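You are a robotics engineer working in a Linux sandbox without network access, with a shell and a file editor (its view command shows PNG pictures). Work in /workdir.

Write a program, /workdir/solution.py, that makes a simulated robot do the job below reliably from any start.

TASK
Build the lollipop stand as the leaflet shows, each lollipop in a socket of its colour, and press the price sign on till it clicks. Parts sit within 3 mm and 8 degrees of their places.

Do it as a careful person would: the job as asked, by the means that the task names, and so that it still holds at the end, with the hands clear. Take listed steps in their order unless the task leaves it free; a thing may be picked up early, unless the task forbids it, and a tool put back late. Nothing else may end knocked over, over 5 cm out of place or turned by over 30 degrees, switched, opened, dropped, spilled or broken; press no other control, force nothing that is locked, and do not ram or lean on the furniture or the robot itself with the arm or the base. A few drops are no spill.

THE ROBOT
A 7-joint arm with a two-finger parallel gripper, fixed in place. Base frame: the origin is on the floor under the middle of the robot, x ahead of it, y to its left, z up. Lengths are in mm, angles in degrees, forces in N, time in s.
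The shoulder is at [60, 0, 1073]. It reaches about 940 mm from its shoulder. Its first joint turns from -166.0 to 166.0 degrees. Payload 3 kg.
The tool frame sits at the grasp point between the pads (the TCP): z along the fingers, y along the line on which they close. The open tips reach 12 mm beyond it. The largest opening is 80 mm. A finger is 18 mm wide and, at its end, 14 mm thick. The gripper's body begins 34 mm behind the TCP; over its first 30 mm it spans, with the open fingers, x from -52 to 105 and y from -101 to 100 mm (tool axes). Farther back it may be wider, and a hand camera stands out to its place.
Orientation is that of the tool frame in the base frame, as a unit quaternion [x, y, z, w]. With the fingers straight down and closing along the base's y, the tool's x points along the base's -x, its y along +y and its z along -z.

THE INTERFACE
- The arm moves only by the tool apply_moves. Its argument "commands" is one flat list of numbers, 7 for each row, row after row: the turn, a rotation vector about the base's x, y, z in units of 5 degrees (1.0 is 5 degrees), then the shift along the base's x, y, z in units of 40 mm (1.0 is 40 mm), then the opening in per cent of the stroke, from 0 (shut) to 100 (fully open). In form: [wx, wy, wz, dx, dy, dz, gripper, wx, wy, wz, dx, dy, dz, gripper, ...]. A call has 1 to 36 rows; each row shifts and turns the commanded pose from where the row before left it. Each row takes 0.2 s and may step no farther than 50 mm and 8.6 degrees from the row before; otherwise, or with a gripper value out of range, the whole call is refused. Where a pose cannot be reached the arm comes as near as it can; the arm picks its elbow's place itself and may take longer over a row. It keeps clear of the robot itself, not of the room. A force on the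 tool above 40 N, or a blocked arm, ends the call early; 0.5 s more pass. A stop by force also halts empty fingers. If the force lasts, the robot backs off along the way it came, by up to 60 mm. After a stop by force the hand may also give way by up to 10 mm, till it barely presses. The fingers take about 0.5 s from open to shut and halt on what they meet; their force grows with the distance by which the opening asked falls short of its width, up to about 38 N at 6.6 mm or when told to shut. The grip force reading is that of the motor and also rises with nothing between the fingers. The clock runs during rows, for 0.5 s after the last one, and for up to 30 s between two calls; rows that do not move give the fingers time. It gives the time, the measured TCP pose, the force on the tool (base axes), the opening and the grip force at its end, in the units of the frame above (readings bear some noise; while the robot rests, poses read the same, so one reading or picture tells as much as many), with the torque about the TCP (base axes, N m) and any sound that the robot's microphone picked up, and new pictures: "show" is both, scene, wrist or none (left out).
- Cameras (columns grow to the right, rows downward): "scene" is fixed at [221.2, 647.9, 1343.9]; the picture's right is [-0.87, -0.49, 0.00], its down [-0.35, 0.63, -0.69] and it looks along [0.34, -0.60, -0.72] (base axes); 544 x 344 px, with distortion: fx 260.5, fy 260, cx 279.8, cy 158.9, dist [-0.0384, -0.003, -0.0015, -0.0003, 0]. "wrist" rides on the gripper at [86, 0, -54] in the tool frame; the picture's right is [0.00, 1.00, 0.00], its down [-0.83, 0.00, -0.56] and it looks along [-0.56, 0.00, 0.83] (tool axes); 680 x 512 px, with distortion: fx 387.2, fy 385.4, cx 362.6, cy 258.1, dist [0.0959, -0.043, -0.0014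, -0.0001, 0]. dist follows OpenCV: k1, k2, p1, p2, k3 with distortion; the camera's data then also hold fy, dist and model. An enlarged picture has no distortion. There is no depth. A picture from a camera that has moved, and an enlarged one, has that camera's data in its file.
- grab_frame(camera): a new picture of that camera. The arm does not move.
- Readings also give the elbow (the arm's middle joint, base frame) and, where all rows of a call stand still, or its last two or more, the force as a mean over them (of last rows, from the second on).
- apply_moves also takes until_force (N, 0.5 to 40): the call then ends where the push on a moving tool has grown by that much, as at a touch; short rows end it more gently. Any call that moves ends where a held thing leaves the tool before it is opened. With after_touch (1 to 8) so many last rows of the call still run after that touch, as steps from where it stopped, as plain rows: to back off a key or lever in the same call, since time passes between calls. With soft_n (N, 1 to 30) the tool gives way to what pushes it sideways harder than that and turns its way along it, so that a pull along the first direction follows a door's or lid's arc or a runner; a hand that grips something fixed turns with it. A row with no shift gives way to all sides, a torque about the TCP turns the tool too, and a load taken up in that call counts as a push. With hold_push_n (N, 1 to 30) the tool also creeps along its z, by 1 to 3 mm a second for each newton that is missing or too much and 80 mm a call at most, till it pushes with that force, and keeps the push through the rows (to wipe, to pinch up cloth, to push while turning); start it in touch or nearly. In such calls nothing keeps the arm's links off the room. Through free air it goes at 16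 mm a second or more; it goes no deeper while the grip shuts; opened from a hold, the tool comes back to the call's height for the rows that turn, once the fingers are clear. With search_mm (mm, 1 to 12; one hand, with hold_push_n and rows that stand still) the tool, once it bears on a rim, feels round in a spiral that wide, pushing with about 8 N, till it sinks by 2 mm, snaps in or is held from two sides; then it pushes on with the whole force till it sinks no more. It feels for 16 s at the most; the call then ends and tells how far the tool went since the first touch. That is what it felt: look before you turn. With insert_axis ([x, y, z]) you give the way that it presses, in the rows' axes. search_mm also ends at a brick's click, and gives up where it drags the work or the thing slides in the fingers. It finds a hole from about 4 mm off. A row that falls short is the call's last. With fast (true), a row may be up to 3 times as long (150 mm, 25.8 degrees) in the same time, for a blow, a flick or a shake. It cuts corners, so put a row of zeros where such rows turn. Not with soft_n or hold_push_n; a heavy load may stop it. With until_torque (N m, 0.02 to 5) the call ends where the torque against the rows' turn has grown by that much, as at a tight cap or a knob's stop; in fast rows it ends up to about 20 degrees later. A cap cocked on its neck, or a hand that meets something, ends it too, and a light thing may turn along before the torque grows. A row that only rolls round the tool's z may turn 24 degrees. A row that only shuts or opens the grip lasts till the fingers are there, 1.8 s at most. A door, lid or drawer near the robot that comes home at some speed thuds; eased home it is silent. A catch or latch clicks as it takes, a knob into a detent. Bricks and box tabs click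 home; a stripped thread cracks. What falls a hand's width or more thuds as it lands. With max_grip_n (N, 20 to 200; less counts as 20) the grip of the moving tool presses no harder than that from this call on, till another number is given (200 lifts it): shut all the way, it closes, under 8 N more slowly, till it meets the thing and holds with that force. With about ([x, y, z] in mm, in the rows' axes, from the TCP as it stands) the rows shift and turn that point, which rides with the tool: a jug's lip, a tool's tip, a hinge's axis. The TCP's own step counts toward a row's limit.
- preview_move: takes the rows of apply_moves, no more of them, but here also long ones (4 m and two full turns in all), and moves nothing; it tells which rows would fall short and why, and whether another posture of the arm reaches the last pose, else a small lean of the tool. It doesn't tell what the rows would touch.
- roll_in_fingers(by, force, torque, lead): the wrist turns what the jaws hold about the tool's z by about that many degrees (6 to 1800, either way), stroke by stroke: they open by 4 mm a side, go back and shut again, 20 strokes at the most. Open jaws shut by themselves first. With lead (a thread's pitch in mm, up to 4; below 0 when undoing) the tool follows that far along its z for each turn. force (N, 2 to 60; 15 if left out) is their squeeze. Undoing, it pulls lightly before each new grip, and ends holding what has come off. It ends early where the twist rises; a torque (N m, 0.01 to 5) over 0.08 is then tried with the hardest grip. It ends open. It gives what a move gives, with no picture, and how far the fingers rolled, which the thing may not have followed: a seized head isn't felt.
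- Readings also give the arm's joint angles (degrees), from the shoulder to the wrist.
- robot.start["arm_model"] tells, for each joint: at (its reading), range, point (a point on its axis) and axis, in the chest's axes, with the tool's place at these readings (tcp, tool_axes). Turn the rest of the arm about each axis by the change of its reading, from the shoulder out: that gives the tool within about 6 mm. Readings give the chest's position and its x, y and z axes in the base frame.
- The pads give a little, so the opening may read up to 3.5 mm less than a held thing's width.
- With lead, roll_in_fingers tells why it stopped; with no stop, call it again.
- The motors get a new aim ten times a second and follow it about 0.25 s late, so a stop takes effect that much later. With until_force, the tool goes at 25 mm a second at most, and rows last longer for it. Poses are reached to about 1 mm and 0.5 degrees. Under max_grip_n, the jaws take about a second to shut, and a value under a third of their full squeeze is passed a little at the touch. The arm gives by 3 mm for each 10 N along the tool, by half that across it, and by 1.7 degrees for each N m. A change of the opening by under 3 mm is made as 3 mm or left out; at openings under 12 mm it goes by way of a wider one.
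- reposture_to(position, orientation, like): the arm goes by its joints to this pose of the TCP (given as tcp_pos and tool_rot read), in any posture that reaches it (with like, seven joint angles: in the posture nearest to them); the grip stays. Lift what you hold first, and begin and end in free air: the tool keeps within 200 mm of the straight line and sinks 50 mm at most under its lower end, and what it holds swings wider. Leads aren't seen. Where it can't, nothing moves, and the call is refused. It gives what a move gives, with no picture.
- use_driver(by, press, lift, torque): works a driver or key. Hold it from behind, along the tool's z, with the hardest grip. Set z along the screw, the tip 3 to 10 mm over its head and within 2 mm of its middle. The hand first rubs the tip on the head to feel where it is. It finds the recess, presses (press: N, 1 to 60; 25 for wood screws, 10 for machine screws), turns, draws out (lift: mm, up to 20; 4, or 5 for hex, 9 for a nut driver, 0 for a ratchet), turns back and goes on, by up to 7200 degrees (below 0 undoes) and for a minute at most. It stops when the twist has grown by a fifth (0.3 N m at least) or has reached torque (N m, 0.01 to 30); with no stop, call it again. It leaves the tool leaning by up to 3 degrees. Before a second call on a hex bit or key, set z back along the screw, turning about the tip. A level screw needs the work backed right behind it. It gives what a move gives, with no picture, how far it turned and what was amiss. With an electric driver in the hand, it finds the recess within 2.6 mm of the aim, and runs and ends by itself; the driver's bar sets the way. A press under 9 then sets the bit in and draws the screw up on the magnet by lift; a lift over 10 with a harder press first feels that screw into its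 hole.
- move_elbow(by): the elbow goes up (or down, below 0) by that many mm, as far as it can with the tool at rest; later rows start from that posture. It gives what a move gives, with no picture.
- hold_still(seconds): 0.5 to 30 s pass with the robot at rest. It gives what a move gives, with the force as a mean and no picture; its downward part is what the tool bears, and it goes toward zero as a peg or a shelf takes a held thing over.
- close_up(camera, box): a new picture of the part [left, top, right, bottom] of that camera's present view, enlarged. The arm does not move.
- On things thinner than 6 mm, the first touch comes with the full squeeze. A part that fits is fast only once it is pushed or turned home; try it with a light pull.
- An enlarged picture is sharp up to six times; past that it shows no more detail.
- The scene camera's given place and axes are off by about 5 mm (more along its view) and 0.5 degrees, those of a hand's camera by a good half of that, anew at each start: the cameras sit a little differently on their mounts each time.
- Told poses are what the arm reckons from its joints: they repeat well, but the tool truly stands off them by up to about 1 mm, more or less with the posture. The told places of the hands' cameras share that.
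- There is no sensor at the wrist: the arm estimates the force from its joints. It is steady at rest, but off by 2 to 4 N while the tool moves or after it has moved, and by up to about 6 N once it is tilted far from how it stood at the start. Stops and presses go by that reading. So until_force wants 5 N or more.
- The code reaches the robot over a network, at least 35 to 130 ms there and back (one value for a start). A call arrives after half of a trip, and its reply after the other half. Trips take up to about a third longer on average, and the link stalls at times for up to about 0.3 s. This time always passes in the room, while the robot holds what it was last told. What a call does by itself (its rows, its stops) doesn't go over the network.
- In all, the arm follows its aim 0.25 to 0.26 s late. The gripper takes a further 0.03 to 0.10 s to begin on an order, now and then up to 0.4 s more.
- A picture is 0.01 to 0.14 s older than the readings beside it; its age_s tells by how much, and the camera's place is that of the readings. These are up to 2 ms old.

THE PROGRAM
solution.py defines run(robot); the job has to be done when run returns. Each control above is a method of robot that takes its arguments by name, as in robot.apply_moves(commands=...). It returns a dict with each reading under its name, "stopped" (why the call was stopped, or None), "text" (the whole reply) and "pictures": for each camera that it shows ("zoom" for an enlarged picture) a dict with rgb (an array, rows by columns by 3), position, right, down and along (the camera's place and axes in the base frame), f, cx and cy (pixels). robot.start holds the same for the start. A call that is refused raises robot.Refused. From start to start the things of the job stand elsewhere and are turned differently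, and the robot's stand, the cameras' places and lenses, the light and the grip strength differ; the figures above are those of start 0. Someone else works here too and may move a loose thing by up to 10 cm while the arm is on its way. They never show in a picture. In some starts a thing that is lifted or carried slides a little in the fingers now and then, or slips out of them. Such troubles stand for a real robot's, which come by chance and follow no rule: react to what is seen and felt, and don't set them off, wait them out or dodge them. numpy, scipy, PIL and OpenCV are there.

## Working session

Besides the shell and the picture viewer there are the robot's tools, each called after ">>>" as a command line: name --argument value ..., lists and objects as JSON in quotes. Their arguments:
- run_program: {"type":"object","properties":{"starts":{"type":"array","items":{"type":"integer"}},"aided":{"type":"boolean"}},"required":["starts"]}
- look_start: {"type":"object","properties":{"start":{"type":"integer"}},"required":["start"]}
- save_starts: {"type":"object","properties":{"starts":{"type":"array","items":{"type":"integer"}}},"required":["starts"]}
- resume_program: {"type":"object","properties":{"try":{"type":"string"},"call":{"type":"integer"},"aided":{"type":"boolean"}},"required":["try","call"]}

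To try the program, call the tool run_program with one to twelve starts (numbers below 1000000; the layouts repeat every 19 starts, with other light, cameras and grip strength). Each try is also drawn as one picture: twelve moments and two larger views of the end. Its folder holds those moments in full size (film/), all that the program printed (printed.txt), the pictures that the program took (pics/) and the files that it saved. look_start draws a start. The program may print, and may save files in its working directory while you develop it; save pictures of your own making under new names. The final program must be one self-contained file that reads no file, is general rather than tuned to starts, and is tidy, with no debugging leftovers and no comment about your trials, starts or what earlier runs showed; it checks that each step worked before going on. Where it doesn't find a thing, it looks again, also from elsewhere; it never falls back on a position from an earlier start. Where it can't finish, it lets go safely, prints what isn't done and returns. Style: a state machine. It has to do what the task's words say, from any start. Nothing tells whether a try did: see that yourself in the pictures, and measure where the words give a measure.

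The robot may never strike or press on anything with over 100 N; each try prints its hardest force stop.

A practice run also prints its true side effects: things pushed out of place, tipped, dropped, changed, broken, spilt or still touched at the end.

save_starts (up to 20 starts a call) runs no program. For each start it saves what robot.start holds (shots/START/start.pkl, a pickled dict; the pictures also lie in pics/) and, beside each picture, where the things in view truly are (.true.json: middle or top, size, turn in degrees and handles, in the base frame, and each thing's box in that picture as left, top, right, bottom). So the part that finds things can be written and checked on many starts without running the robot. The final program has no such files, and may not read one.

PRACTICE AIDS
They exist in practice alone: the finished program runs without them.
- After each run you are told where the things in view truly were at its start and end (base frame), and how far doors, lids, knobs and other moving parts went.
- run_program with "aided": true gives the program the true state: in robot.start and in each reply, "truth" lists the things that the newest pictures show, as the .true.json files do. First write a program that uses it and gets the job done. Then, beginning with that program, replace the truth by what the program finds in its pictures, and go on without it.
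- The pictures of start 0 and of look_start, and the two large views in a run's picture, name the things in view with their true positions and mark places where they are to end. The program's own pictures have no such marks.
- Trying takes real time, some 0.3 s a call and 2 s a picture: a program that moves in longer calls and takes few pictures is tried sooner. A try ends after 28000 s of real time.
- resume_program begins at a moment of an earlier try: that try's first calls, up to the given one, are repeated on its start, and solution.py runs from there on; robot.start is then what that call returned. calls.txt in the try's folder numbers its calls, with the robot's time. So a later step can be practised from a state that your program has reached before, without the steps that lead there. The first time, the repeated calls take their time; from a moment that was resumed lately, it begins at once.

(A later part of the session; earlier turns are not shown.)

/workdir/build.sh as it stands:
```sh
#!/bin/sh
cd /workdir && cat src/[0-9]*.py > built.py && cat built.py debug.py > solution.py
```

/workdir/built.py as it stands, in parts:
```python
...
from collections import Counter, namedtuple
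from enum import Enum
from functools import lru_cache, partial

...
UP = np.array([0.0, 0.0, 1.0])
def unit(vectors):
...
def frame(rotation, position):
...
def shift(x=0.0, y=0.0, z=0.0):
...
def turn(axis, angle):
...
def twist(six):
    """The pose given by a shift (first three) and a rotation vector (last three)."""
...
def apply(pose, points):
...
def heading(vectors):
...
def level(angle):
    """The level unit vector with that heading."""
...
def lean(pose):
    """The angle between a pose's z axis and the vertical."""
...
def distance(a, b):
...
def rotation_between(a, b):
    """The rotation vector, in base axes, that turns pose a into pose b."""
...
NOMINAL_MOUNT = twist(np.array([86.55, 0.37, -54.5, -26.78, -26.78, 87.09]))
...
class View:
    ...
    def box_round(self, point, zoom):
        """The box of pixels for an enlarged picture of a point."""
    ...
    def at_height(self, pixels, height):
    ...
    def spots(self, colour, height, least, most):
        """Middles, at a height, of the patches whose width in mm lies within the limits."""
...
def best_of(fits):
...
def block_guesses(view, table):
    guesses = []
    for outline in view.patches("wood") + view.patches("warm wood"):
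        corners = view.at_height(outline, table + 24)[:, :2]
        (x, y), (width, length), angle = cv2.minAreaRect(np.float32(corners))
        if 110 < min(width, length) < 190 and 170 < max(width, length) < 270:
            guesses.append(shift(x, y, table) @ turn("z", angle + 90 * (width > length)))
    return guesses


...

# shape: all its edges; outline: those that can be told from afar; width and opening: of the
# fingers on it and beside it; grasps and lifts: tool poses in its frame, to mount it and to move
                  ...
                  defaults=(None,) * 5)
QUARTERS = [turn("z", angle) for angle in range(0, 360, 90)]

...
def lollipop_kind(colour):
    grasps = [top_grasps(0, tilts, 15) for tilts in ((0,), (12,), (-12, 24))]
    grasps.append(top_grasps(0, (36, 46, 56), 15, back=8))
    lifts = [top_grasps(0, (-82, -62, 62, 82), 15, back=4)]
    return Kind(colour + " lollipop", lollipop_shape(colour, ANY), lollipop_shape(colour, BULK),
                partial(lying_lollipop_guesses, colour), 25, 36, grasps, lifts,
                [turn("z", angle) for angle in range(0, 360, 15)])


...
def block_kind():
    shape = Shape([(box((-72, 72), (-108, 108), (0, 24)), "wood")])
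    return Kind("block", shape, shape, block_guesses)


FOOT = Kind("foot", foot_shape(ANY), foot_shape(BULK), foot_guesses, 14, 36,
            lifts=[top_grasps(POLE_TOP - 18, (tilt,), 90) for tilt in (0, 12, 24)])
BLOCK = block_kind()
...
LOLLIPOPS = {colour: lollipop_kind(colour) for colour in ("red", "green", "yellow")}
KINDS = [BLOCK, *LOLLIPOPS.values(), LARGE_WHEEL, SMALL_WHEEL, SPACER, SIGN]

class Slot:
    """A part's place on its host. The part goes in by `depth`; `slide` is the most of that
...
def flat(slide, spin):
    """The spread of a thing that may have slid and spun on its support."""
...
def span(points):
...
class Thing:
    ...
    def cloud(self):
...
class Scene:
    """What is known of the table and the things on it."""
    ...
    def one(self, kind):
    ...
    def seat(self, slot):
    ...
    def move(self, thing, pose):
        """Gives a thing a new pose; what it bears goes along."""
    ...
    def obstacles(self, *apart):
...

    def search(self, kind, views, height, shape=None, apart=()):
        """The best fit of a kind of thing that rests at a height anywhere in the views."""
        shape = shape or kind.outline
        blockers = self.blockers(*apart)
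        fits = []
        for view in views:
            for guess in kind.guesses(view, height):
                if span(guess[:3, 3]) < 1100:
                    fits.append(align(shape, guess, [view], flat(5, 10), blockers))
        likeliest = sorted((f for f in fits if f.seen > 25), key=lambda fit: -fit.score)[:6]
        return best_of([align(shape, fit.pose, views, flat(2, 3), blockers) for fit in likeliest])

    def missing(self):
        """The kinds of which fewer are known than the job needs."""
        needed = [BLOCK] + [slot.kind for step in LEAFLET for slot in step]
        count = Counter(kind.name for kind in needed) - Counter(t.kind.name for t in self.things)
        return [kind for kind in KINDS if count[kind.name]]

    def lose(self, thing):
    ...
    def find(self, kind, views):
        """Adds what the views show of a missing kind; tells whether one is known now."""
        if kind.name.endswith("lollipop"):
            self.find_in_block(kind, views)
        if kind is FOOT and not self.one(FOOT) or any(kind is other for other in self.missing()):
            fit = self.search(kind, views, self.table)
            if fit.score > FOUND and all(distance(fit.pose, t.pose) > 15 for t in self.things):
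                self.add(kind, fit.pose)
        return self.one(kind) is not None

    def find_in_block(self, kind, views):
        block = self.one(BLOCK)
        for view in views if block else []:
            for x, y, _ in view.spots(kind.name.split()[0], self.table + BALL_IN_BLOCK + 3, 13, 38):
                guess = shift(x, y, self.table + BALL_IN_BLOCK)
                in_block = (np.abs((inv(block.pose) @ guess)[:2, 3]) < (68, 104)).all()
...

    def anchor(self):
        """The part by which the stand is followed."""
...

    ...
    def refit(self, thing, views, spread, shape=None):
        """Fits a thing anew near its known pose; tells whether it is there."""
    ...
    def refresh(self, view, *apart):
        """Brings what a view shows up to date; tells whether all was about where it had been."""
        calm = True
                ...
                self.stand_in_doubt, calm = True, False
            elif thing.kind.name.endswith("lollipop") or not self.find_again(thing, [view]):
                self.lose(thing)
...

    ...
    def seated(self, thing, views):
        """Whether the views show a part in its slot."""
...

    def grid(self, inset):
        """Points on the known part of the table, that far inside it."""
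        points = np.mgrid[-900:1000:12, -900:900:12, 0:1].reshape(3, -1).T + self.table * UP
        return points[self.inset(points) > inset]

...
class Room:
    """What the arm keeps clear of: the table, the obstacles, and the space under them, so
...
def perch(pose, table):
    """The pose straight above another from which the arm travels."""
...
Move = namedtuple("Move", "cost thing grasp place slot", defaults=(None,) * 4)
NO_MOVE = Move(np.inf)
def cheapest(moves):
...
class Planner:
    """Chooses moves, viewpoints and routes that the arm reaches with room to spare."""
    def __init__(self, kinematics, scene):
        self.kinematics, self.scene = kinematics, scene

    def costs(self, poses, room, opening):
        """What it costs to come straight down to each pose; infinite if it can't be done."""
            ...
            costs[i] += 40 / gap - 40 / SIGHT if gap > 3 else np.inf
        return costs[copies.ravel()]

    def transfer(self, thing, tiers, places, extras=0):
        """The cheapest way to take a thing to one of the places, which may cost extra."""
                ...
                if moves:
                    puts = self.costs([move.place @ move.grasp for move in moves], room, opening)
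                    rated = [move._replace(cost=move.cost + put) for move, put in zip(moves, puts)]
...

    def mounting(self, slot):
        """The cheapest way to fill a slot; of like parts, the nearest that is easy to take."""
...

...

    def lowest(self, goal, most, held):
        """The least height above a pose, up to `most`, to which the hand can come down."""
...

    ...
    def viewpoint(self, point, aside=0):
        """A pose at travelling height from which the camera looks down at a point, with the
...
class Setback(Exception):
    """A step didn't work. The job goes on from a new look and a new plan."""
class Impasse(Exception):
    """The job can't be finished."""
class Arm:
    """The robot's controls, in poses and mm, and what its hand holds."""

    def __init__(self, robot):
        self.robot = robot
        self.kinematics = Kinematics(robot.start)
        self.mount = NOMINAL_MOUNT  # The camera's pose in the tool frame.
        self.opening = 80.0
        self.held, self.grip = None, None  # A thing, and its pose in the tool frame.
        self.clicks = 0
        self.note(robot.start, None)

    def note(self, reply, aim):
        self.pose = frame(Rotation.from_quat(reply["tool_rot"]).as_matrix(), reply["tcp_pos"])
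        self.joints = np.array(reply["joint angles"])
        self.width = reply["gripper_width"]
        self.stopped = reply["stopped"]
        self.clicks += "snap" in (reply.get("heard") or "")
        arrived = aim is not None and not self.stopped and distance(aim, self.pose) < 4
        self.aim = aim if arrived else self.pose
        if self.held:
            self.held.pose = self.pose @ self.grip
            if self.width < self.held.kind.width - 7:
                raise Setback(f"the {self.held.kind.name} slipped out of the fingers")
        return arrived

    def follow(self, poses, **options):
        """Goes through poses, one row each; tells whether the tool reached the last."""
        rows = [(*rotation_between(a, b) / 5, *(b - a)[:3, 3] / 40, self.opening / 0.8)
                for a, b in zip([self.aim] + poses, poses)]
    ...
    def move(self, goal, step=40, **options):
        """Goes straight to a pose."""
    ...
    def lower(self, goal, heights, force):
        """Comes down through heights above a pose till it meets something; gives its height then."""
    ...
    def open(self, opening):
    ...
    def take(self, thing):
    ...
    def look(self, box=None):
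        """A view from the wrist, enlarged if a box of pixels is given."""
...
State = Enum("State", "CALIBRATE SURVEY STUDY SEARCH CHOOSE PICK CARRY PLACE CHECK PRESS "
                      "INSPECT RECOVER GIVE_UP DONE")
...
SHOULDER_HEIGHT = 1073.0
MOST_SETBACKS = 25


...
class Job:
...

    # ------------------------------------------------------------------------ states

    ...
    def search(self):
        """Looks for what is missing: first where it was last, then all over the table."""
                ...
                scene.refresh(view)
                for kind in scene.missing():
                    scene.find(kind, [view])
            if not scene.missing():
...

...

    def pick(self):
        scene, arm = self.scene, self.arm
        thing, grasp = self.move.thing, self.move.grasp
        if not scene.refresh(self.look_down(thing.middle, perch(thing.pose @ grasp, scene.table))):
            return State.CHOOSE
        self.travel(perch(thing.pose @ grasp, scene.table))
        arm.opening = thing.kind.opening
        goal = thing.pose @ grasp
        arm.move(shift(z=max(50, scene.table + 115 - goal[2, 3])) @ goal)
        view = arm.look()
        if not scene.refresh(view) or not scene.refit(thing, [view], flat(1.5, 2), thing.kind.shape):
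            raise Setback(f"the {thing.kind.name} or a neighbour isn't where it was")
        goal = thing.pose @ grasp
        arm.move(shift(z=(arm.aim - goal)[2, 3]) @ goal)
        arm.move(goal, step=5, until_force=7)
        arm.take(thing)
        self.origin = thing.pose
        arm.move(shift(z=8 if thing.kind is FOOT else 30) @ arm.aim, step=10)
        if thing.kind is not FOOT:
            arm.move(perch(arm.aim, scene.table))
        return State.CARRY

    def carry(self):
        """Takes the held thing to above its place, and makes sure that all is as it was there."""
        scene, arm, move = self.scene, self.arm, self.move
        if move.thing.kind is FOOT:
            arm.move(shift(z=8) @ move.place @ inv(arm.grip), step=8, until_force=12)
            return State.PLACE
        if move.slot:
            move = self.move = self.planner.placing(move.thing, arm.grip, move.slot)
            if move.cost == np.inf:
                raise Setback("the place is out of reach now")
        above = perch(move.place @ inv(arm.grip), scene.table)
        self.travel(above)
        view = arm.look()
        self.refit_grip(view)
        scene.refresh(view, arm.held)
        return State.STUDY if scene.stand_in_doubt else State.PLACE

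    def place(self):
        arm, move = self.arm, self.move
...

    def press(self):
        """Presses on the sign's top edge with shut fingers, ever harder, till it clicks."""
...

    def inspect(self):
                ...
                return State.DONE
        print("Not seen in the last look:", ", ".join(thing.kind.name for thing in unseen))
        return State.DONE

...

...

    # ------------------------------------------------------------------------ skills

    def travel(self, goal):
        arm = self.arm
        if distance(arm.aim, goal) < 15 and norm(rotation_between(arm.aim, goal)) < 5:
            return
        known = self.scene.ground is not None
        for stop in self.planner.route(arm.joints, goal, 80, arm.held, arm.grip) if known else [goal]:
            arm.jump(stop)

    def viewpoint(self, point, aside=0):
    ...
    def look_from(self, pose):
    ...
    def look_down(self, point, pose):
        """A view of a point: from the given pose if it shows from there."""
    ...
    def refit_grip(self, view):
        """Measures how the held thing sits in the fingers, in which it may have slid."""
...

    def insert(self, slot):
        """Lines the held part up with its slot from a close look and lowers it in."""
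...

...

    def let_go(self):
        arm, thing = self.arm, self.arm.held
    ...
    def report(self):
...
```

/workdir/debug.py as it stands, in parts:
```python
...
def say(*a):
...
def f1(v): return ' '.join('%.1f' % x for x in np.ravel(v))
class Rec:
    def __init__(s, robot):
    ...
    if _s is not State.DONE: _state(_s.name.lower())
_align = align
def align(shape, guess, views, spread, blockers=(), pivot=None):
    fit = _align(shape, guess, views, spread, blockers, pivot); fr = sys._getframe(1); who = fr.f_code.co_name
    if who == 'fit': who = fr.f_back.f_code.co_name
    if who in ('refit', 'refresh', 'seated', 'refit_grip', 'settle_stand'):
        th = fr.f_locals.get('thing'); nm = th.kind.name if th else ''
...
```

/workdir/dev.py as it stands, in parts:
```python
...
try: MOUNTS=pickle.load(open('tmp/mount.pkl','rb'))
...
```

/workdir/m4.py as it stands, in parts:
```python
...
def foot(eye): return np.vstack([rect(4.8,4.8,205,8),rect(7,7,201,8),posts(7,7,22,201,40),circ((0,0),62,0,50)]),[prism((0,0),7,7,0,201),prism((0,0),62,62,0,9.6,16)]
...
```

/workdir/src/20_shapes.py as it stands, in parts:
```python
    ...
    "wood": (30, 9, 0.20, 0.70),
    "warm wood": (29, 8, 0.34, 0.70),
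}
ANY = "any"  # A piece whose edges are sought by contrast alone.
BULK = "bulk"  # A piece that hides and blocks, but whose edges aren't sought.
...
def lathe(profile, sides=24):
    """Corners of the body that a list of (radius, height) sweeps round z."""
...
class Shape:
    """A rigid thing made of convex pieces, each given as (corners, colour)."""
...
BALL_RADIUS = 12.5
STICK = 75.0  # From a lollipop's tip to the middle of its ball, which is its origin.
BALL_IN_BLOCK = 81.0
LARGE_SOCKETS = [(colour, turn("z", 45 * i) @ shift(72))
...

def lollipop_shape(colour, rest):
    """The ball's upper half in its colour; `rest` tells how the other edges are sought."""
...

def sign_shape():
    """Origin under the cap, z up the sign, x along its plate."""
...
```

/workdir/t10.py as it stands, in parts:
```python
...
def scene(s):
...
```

View /workdir/runs/016_start20/film.png

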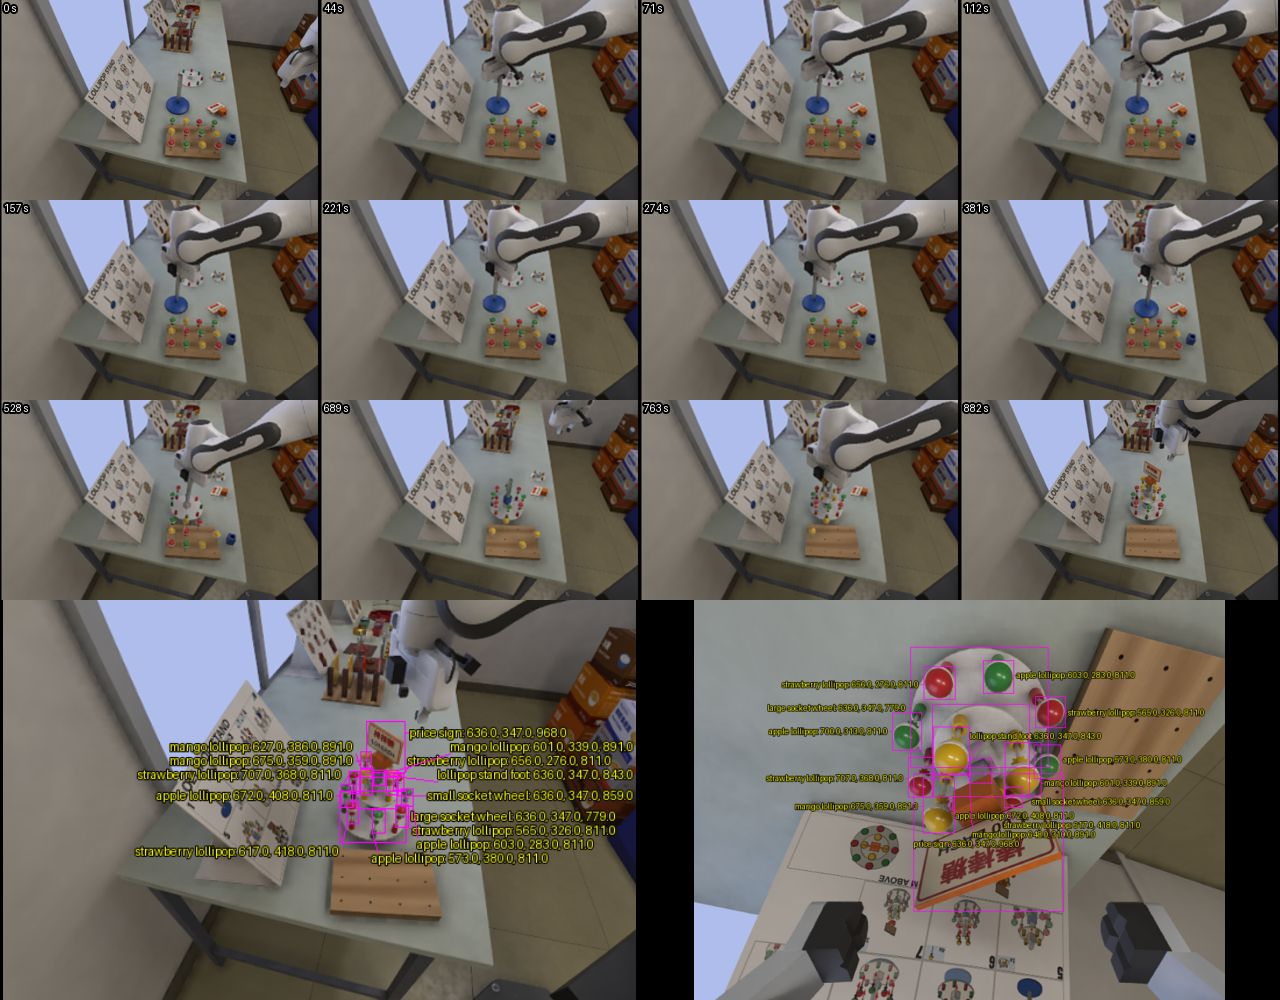

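```bash
cd /workdir && cat > ed.py <<'E'
def sub(f,a,b):
    f='/workdir/src/'+[x for x in __import__('os').listdir('/workdir/src') if x.startswith(str(f))][0]
    s=open(f).read(); assert s.count(a)==1,(f,s.count(a),a); open(f,'w').write(s.replace(a,b))
def between(f,a,b,new):
    f='/workdir/src/'+[x for x in __import__('os').listdir('/workdir/src') if x.startswith(str(f))][0]
    s=open(f).read(); assert s.count(a)==1,(f,s.count(a),a); i=s.index(a); j=s.index(b,i) if b else len(s); open(f,'w').write(s[:i]+new+s[j:])
E
python - <<'E'
from ed import *
sub(10,"from enum import Enum\n","from dataclasses import dataclass\nfrom enum import Enum\n")
sub(20,'''    "warm wood": (29, 8, 0.34, 0.70),\n''','''    "warm wood": (29, 8, 0.34, 0.70),\n    "white": (0, 200, -1.0, 0.30),\n''')
sub(20,"STICK = 75.0","STICK = 75.5")
sub(20,"BALL_IN_BLOCK = 81.0","BALL_IN_BLOCK = 81.5\nBLOCK_TOP = 24.0\nHOLES = list(itertools.product((-51.5, 0, 51.5), (-87, -29, 29, 87)))")
between(20,"def lollipop_shape(","def sign_shape",'''def lollipop_shape(top, rest):
    """`top` and `rest` tell how the edges of the ball's upper half and all others are sought."""
    arc = np.linspace(0.21, 1.45, 9)
    dome = lathe(zip(BALL_RADIUS * np.cos(arc), BALL_RADIUS * np.sin(arc)))
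    return Shape([
        (dome, top),
        (dome * [1, 1, -1], rest),
        (lathe([(13, -2.6), (13, 2.6)]), BULK),  # The wrapper's band and frill.
        (lathe([(3, -11), (7.5, -24)], 12), BULK),
        (lathe([(2, -24), (2, 1.2 - STICK), (1, -STICK)], 16), rest),
    ])


def tip_shape():
    """The rounded end of a lollipop's stick, in the lollipop's frame."""
    arc = np.linspace(0, 1.2, 4)
    end = [(2, 7 - STICK), *zip(2 * np.cos(arc), 2 - 2 * np.sin(arc) - STICK)]
    return Shape([(lathe(end, 16), "white"), (lathe([(2.3, 6 - STICK), (2.3, 9 - STICK)]), BULK)])


''')
between(40,"# shape: all its edges","QUARTERS =",'''@dataclass(eq=False)
class Kind:
    """What things of one kind look like, and how they are handled."""

    name: str
    shape: Shape
    outline: Shape  # Only the edges that can be told from afar.
    guesses: object  # Gives the poses worth trying, for a view and a support's height.
    width: int = 0  # Of the fingers on it,
    opening: int = 0  # and beside it.
    grasps: list = None  # Tool poses in its frame, in tiers of falling preference: to mount it,
    lifts: list = None  # and to move it about on the table.
    turns: list = None  # The turns that leave it the same.
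    flavour: str = None  # A lollipop's colour.


''')
sub(40,'''    return Kind(colour + " lollipop", lollipop_shape(colour, ANY), lollipop_shape(colour, BULK),
                partial(lying_lollipop_guesses, colour), 25, 36, grasps, lifts,
                [turn("z", angle) for angle in range(0, 360, 15)])''','''    return Kind(colour + " lollipop", lollipop_shape(ANY, ANY), lollipop_shape(colour, BULK),
                partial(lying_lollipop_guesses, colour), 25, 36, grasps, lifts,
                [turn("z", angle) for angle in range(0, 360, 15)], colour)''')
sub(40,'(-108, 108), (0, 24)), "wood")','(-108, 108), (0, BLOCK_TOP)), "wood")')
sub(40,"corners = view.at_height(outline, table + 24)","corners = view.at_height(outline, table + BLOCK_TOP)")
sub(40,"KINDS = [BLOCK,","TIP = tip_shape()\nKINDS = [BLOCK,")
sub(45,'''        count = Counter(kind.name for kind in needed) - Counter(t.kind.name for t in self.things)
        return [kind for kind in KINDS if count[kind.name]]''','''        count = Counter(needed) - Counter(thing.kind for thing in self.things)
        return [kind for kind in KINDS if count[kind]]''')
sub(45,"        needed = [BLOCK] + [slot","        needed = [FOOT, BLOCK] + [slot")
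sub(40,"KINDS = [BLOCK,","KINDS = [FOOT, BLOCK,")
sub(45,'''        if kind.name.endswith("lollipop"):
            self.find_in_block(kind, views)
        if kind is FOOT and not self.one(FOOT) or any(kind is other for other in self.missing()):
            fit = self.search(kind, views, self.table)''','''        if kind.flavour:
            self.find_in_block(kind, views)
        if kind in self.missing():
            fit = self.search(kind, views, self.table)''')
sub(45,"view.spots(kind.name.split()[0], ","view.spots(kind.flavour, ")
sub(45,'thing.kind.name.endswith("lollipop")','thing.kind.flavour')
sub(45,'''    def search(self, kind, views, height, shape=None, apart=()):''','''    def search(self, kind, views, height, apart=()):''')
sub(45,'''        shape = shape or kind.outline
        blockers''','''        shape = kind.shape if kind.flavour else kind.outline
        blockers''')
sub(45,'''    def anchor(self):''','''    def free_hole(self, lollipop):
        """A slot for a lollipop in the block's empty hole that has the most room."""
        slots = [Slot(lollipop.kind, BLOCK, shift(x, y, BALL_IN_BLOCK), 18) for x, y in HOLES]
        points = self.obstacles(lollipop, self.one(BLOCK))
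        return max(slots, key=lambda slot: norm(points - self.seat(slot)[:3, 3], axis=1).min())

    def anchor(self):''')
sub(45,'''.max(1)


    def grid''','''.max(1)

    def grid''')
# planner: keep the tip in sight
sub(50,'''    def transfer(self, thing''','''    def placing_costs(self, moves, room):
        """The costs of the moves' ends, with more where the camera can't see a stick go in."""
        kind = moves[0].thing.kind
        tools = np.array([move.place @ move.grasp for move in moves])
        costs = self.costs(tools, room, kind.opening)
        if kind.flavour:
            tips = [apply(move.place, -STICK * UP) for move in moves]
            sights = np.linspace((tools @ NOMINAL_MOUNT)[:, :3, 3], tips, 14)[:-3] + 26 * UP
            costs += 4 * (room.tree.query(sights)[0].min(0) < 9)
        return costs

    def transfer(self, thing''')
sub(50,"puts = self.costs([move.place @ move.grasp for move in moves], room, opening)","puts = self.placing_costs(moves, room)")
between(50,"    def mounting(self","    def lowest",'''    def places(self, slot):
        """The poses in which a part can be let go in a slot."""
        return [shift(z=slot.slide) @ self.scene.seat(slot) @ spin for spin in slot.kind.turns]

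    def mounting(self, slot):
        """The cheapest way to fill a slot; of like parts, the nearest that is easy to take."""
        best = NO_MOVE
        loose = self.scene.loose(slot.kind)
        for thing in sorted(loose, key=lambda thing: (lean(thing.pose) > 20, span(thing.middle))):
            if best.cost > 4:
                best = cheapest([best, self.transfer(thing, slot.kind.grasps, self.places(slot))])
        return best._replace(slot=slot)

    def placing(self, thing, grip, slot):
        """The cheapest way to fill a slot with a thing that is in the hand already."""
        moves = [Move(0, thing, inv(grip), place, slot) for place in self.places(slot)]
        costs = self.placing_costs(moves, Room(self.scene, thing))
        return moves[costs.argmin()]._replace(cost=costs.min())

''')
sub(55,"distance(aim, self.pose) < 4\n","distance(aim, self.pose) < 4 + give\n")
sub(55,"        arrived = aim is","        give = 0.35 * norm(reply[\"ft_force\"])\n        arrived = aim is")
E
grep -n "BALL_IN_BLOCK\|KINDS" src/*.py | head -20
```

```text
src/20_shapes.py:109:BALL_IN_BLOCK = 81.5
src/40_kinds.py:134:KINDS = [FOOT, BLOCK, *LOLLIPOPS.values(), LARGE_WHEEL, SMALL_WHEEL, SPACER, SIGN]
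src/45_scene.py:162:        return [kind for kind in KINDS if count[kind]]
src/45_scene.py:185:            for x, y, _ in view.spots(kind.flavour, self.table + BALL_IN_BLOCK + 3, 13, 38):
src/45_scene.py:186:                guess = shift(x, y, self.table + BALL_IN_BLOCK)
src/45_scene.py:195:        slots = [Slot(lollipop.kind, BLOCK, shift(x, y, BALL_IN_BLOCK), 18) for x, y in HOLES]
src/60_job.py:79:        for kind in KINDS:
```

```bash
cd /workdir && python - <<'E'
from ed import *
between(60,"    def __init__(self, robot):","    # ------------------------------------------------------------------------ states",'''    def __init__(self, robot):
        self.arm = Arm(robot)
        self.scene = Scene()
        self.planner = Planner(self.arm.kinematics, self.scene)
        self.refusal = robot.Refused
        self.move = None
        self.origin = None  # Where the held thing was taken from.
        self.setbacks = 0
        self.snags = 0  # Setbacks since the held thing was taken.
        self.pressed = False

    def run(self):
        state = State.CALIBRATE
        while state is not State.DONE:
            try:
                state = getattr(self, state.name.lower())()
            except (Setback, self.refusal) as setback:
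                print(f"Setback in {state.name}: {setback}")
                self.setbacks += 1
                state = State.DONE if state is State.GIVE_UP else State.RECOVER
            except Impasse as impasse:
                print(f"Can't go on: {impasse}")
                state = State.GIVE_UP
        self.report()

''')
sub(60,'''        for kind in KINDS:
            scene.find(kind, views)''','''        for kind in scene.missing():
            scene.find(kind, views)''')
between(60,"    def pick(self):","    def press(self):",'''    def pick(self):
        scene, arm = self.scene, self.arm
        thing, grasp = self.move.thing, self.move.grasp
        if not scene.refresh(self.look_down(thing.middle, perch(thing.pose @ grasp, scene.table))):
            return State.CHOOSE
        goal = thing.pose @ grasp
        self.planner.tried.append(goal)
        self.travel(perch(goal, scene.table))
        arm.opening = thing.kind.opening
        arm.move(shift(z=max(50, scene.table + 115 - goal[2, 3])) @ goal)
        view = arm.look()
        if not scene.refresh(view) or not scene.refit(thing, [view], flat(1.5, 2), thing.kind.shape):
            raise Setback(f"the {thing.kind.name} or a neighbour isn't where it was")
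        goal = thing.pose @ grasp
        arm.move(shift(z=(arm.aim - goal)[2, 3]) @ goal)
        arm.move(goal, step=5, until_force=7)
        arm.take(thing)
        self.origin, self.snags = thing.pose, 0
        arm.move(shift(z=FOOT_LIFT if thing.kind is FOOT else 30) @ arm.aim, step=10)
        if thing.kind is not FOOT:
            arm.move(perch(arm.aim, scene.table))
        self.planner.tried.pop()
        return State.CARRY

    def carry(self):
        """Takes the held thing to above its place, and makes sure that all is as it was there."""
        scene, arm, move = self.scene, self.arm, self.move
        if move.thing.kind is FOOT:
            arm.move(shift(z=FOOT_LIFT) @ move.place @ inv(arm.grip), step=8, until_force=12)
            return State.PLACE
        if move.slot:
            move = self.move = self.planner.placing(move.thing, arm.grip, move.slot)
            if move.cost == np.inf:
                raise Setback(f"the place for the {move.thing.kind.name} is out of reach")
        view = self.look_from(perch(move.place @ inv(arm.grip), scene.table))
        self.refit_grip(view)
        scene.refresh(view, arm.held)
        return State.STUDY if scene.stand_in_doubt else State.PLACE

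    def place(self):
        arm, move = self.arm, self.move
        self.planner.tried.append(move.place @ inv(arm.grip))
        if move.slot:
            self.insert(move.slot)
        else:
            self.put_down(move.place)
        self.planner.tried.pop()
        if move.slot and move.slot.host is not BLOCK:
            move.thing.slot = move.slot
        else:
            move.thing.moves += 1
        self.let_go()
        return State.CHECK

    def check(self):
        """Looks whether the thing is where it was put."""
        thing = self.move.thing
        view = self.look_down(thing.middle, self.arm.aim)
        self.scene.refresh(view)
        if thing.slot and not self.scene.seated(thing, [view]):
            self.confirm(thing)
        return State.CHOOSE

''')
between(60,"        print(\"Not seen in the last look","    # ------------------------------------------------------------------------ skills",'''        for thing in unseen:
            self.confirm(thing)
        return State.DONE

    def recover(self):
        """Takes the hand up for a new try. A thing that keeps balking is put back first."""
        scene, arm = self.scene, self.arm
        if self.setbacks > MOST_SETBACKS:
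            raise Impasse("too many setbacks")
        if scene.ground is None:
            return State.CALIBRATE
        if arm.has_lost_hold():
            self.write_off(arm.held)
            arm.held = None
        self.snags += 1
        if not arm.held:
            arm.open(max(arm.opening, min(arm.width + 12, 80)))
        elif arm.held.kind is FOOT or self.snags > 4:
            self.set_down()
        elif self.snags > 1 and arm.held.kind.flavour and self.snags < 4:
            self.move = Move(0, arm.held, slot=scene.free_hole(arm.held))
        elif self.snags > 1:
            self.move = Move(0, arm.held, place=self.origin)
        arm.move(perch(arm.aim, scene.table))
        return State.CARRY if arm.held else State.CHOOSE

    def give_up(self):
        if self.arm.held and not self.arm.has_lost_hold():
            self.set_down()
        return State.DONE

''')
sub(60,'''    def travel(self, goal):
        arm = self.arm
        if distance(arm.aim, goal) < 15 and norm(rotation_between(arm.aim, goal)) < 5:
            return
        known''','''    def travel(self, goal):
        """Goes to a pose high above the table, unless the hand is about there."""
        arm = self.arm
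        if distance(arm.aim, goal) < 6 and norm(rotation_between(arm.aim, goal)) < 4:
            return
        known''')
between(60,"    def insert(self, slot):","    def let_go",'''    def refit_tip(self, view):
        """Measures how a held lollipop leans, from its stick's end in front of the socket."""
        arm, thing = self.arm, self.arm.held
        close = arm.look(view.box_round(apply(thing.pose, -STICK * UP), 5))
        hinge = thing.pose[:3, :3].T @ arm.pose[:3, 1]
        guesses = [thing.pose @ twist(np.r_[0, 0, 0, angle * hinge]) for angle in range(-8, 9, 2)]
        fit = best_of(align(TIP, guess, [close], (0.01, 0.01, 0.01, 1.2, 1.2, 0.01)) for guess in guesses)
        if fit.score > 0.5:
            thing.pose, arm.grip = fit.pose, inv(arm.pose) @ fit.pose

    def line_up(self, slot, spin):
        """Holds the part over its slot and measures both; gives the tool's pose at the seat."""
        scene, arm = self.scene, self.arm
        host = scene.one(slot.host)
        goal = scene.seat(slot) @ spin @ inv(arm.grip)
        for _ in range(3):
            hover = shift(*7 * unit(goal[:3] @ (86, 0, -129, 0))) if slot.kind.flavour else shift(z=40)
            arm.move(shift(z=slot.depth) @ hover @ goal)
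            view = arm.look()
            self.refit_grip(view)
            if slot.kind.flavour:
                self.refit_tip(view)
            if not scene.refit(host, [view], (0.7, 0.7, 0.3, 0.03, 0.03, 0.7), host.kind.shape):
                scene.stand_in_doubt = True
                raise Setback(f"the {host.kind.name} isn't where it was")
            goal, before = scene.seat(slot) @ spin @ inv(arm.grip), goal
            if distance(goal, before) < 3 and norm(rotation_between(goal, before)) < 3:
                break
        return goal

    def insert(self, slot):
        """Lowers the held part into its slot; where it meets the rim, it is lined up anew."""
        scene, arm = self.scene, self.arm
        spin = frame(scene.seat(slot)[:3, :3].T @ self.move.place[:3, :3], 0)
        for nudge in (0, 0, 1.5, -1.5):
            goal = self.line_up(slot, spin)
            goal = shift(*nudge * level(heading(goal[:3, 1]) + 90)) @ goal
            arm.move(shift(z=slot.depth + 5) @ goal)
            end = self.planner.lowest(goal, slot.slide, arm.held) if slot.slide else -3
            heights = np.r_[np.arange(slot.depth + 3, max(slot.depth - 9, end + 4), -2),
                            np.arange(slot.depth - 12, end + 7, -10), end + 4, end + 2, end]
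            height = arm.lower(goal, heights, 7)
            if end + 6 < height < slot.depth - 8:
                height = arm.lower(goal, heights[heights < height], 9)
            if height < max(end + 4, 3):
                arm.held.pose = scene.seat(slot) @ spin
                return
        raise Setback(f"the {slot.kind.name} doesn't go in")

    def put_down(self, place):
        """Lowers the held thing till it rests at a place."""
        arm = self.arm
        goal = place @ inv(arm.grip)
        arm.move(shift(z=min(30, (arm.aim - goal)[2, 3])) @ goal)
        height = arm.lower(goal, np.arange((arm.aim - goal)[2, 3] - 1, -5, -1.5), 6)
        if height > 6:
            raise Setback(f"something is in the way of the {arm.held.kind.name}")
        arm.held.pose = self.origin
        self.scene.move(arm.held, place)

    def set_down(self):
        """Lowers the held thing till it touches, where it came from, and lets go."""
        arm, thing = self.arm, self.arm.held
        if thing.kind is not FOOT:
            arm.move(perch(arm.aim, self.scene.table))
            self.travel(perch(self.origin @ inv(arm.grip), self.scene.table))
        arm.lower(arm.aim, np.linspace(0, self.scene.table - thing.cloud[:, 2].min() - 5, 36), 6)
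        self.let_go()
        self.write_off(thing)

    def write_off(self, thing):
        """Notes that a thing has left the hand without being put in a known place."""
        if thing.kind is FOOT:
            pose, thing.pose = thing.pose, self.origin
            self.scene.move(thing, shift(*pose[:2, 3], self.scene.table) @ turn("z", heading(pose[:, 0])))
            self.scene.stand_in_doubt = True
        else:
            self.scene.lose(thing)

    def confirm(self, thing):
        """Looks from several sides till a part is seen in its slot."""
        for aside in (-50, 50, 0):
            view = self.look_from(self.viewpoint(thing.middle, aside))
            self.scene.refresh(view)
            if self.scene.seated(thing, [view]):
                return
        self.scene.lose(thing)
        raise Setback(f"the {thing.kind.name} isn't in its place")

''')
sub(60,"MOST_SETBACKS = 25\n","FOOT_LIFT = 12.0  # The arm sags by about a third of this under the foot.\nMOST_SETBACKS = 30\n")
sub(55,'''            if self.width < self.held.kind.width - 7:
                raise Setback(f"the {self.held.kind.name} slipped out of the fingers")
        return arrived
''','''        if self.has_lost_hold():
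            raise Setback(f"the {self.held.kind.name} slipped out of the fingers")
        return arrived

    def has_lost_hold(self):
        return self.held is not None and self.width < self.held.kind.width - 7
''')
sub(50,'''        self.kinematics, self.scene = kinematics, scene
''','''        self.kinematics, self.scene = kinematics, scene
        self.tried = []  # Tool poses at which taking or placing didn't work.
''')
sub(50,'''        return costs[copies.ravel()]''','''        for pose in self.tried:
            apart = (poses - pose)[:, :3] / (0.6, 0.6, 0.6, 25)
            costs += 2 * (norm(apart, axis=(1, 2)) < 1)
        return costs[copies.ravel()]''')
sub(60,"            hover = shift(*7 * unit(goal[:3] @ (86, 0, -129, 0))) if slot.kind.flavour else shift(z=40)\n",
"""            sight = (goal @ arm.mount)[:3, 3] - apply(goal @ arm.grip, -STICK * UP)
            hover = shift(*4.5 * unit(sight * (1, 1, 0)) + 6 * UP) if slot.kind.flavour else shift(z=40)
""")
s=open('debug.py').read()
s=s.replace("""    if who in ('refit',""","""    if who == '<genexpr>' and fr.f_back.f_back.f_code.co_name == 'refit_tip':
        TIPS.append(fit)
        if len(TIPS) == 9:
            th = fr.f_back.f_back.f_locals['thing']; tool = JOB.arm.pose; b = best_of(TIPS)
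            say('    tip s%.2f n%d' % (b.score, b.seen), 'off', f1(tool[:3, :3].T @ (apply(b.pose, -STICK * UP) - apply(th.pose, -STICK * UP))) if b.seen else '', 'in hand', f1(apply(inv(tool) @ b.pose, -STICK * UP)) if b.seen else '', '|', ' '.join('%.0f' % (100 * f.score) for f in TIPS)); TIPS.clear()
    if who in ('refit',""").replace("_align = align\n","_align = align\nTIPS = []\n")
open('debug.py','w').write(s)
E
./build.sh && cd tmp && python -c "
import sys; sys.path.insert(0,'/workdir'); import solution" ; cd .. ; grep -n "pickle\|scene" t10.py | head
```

```text
5:def scene(s):
6:    sc=Scene(); sc.table,th,sc.clutter,sc.ground=ld(f'tmp/scene{s}'); sc.things=[Thing(KINDS[n],p) for n,p in th]; sc.poly=sc.ground; sc.mark_ground(); return sc
10:    sc=scene(s); pl=Planner(kin,sc); F=sc.one(FOOT).pose; t0=time.time(); line=f'{s} span {span(F[:3,3]):.0f}:'
```

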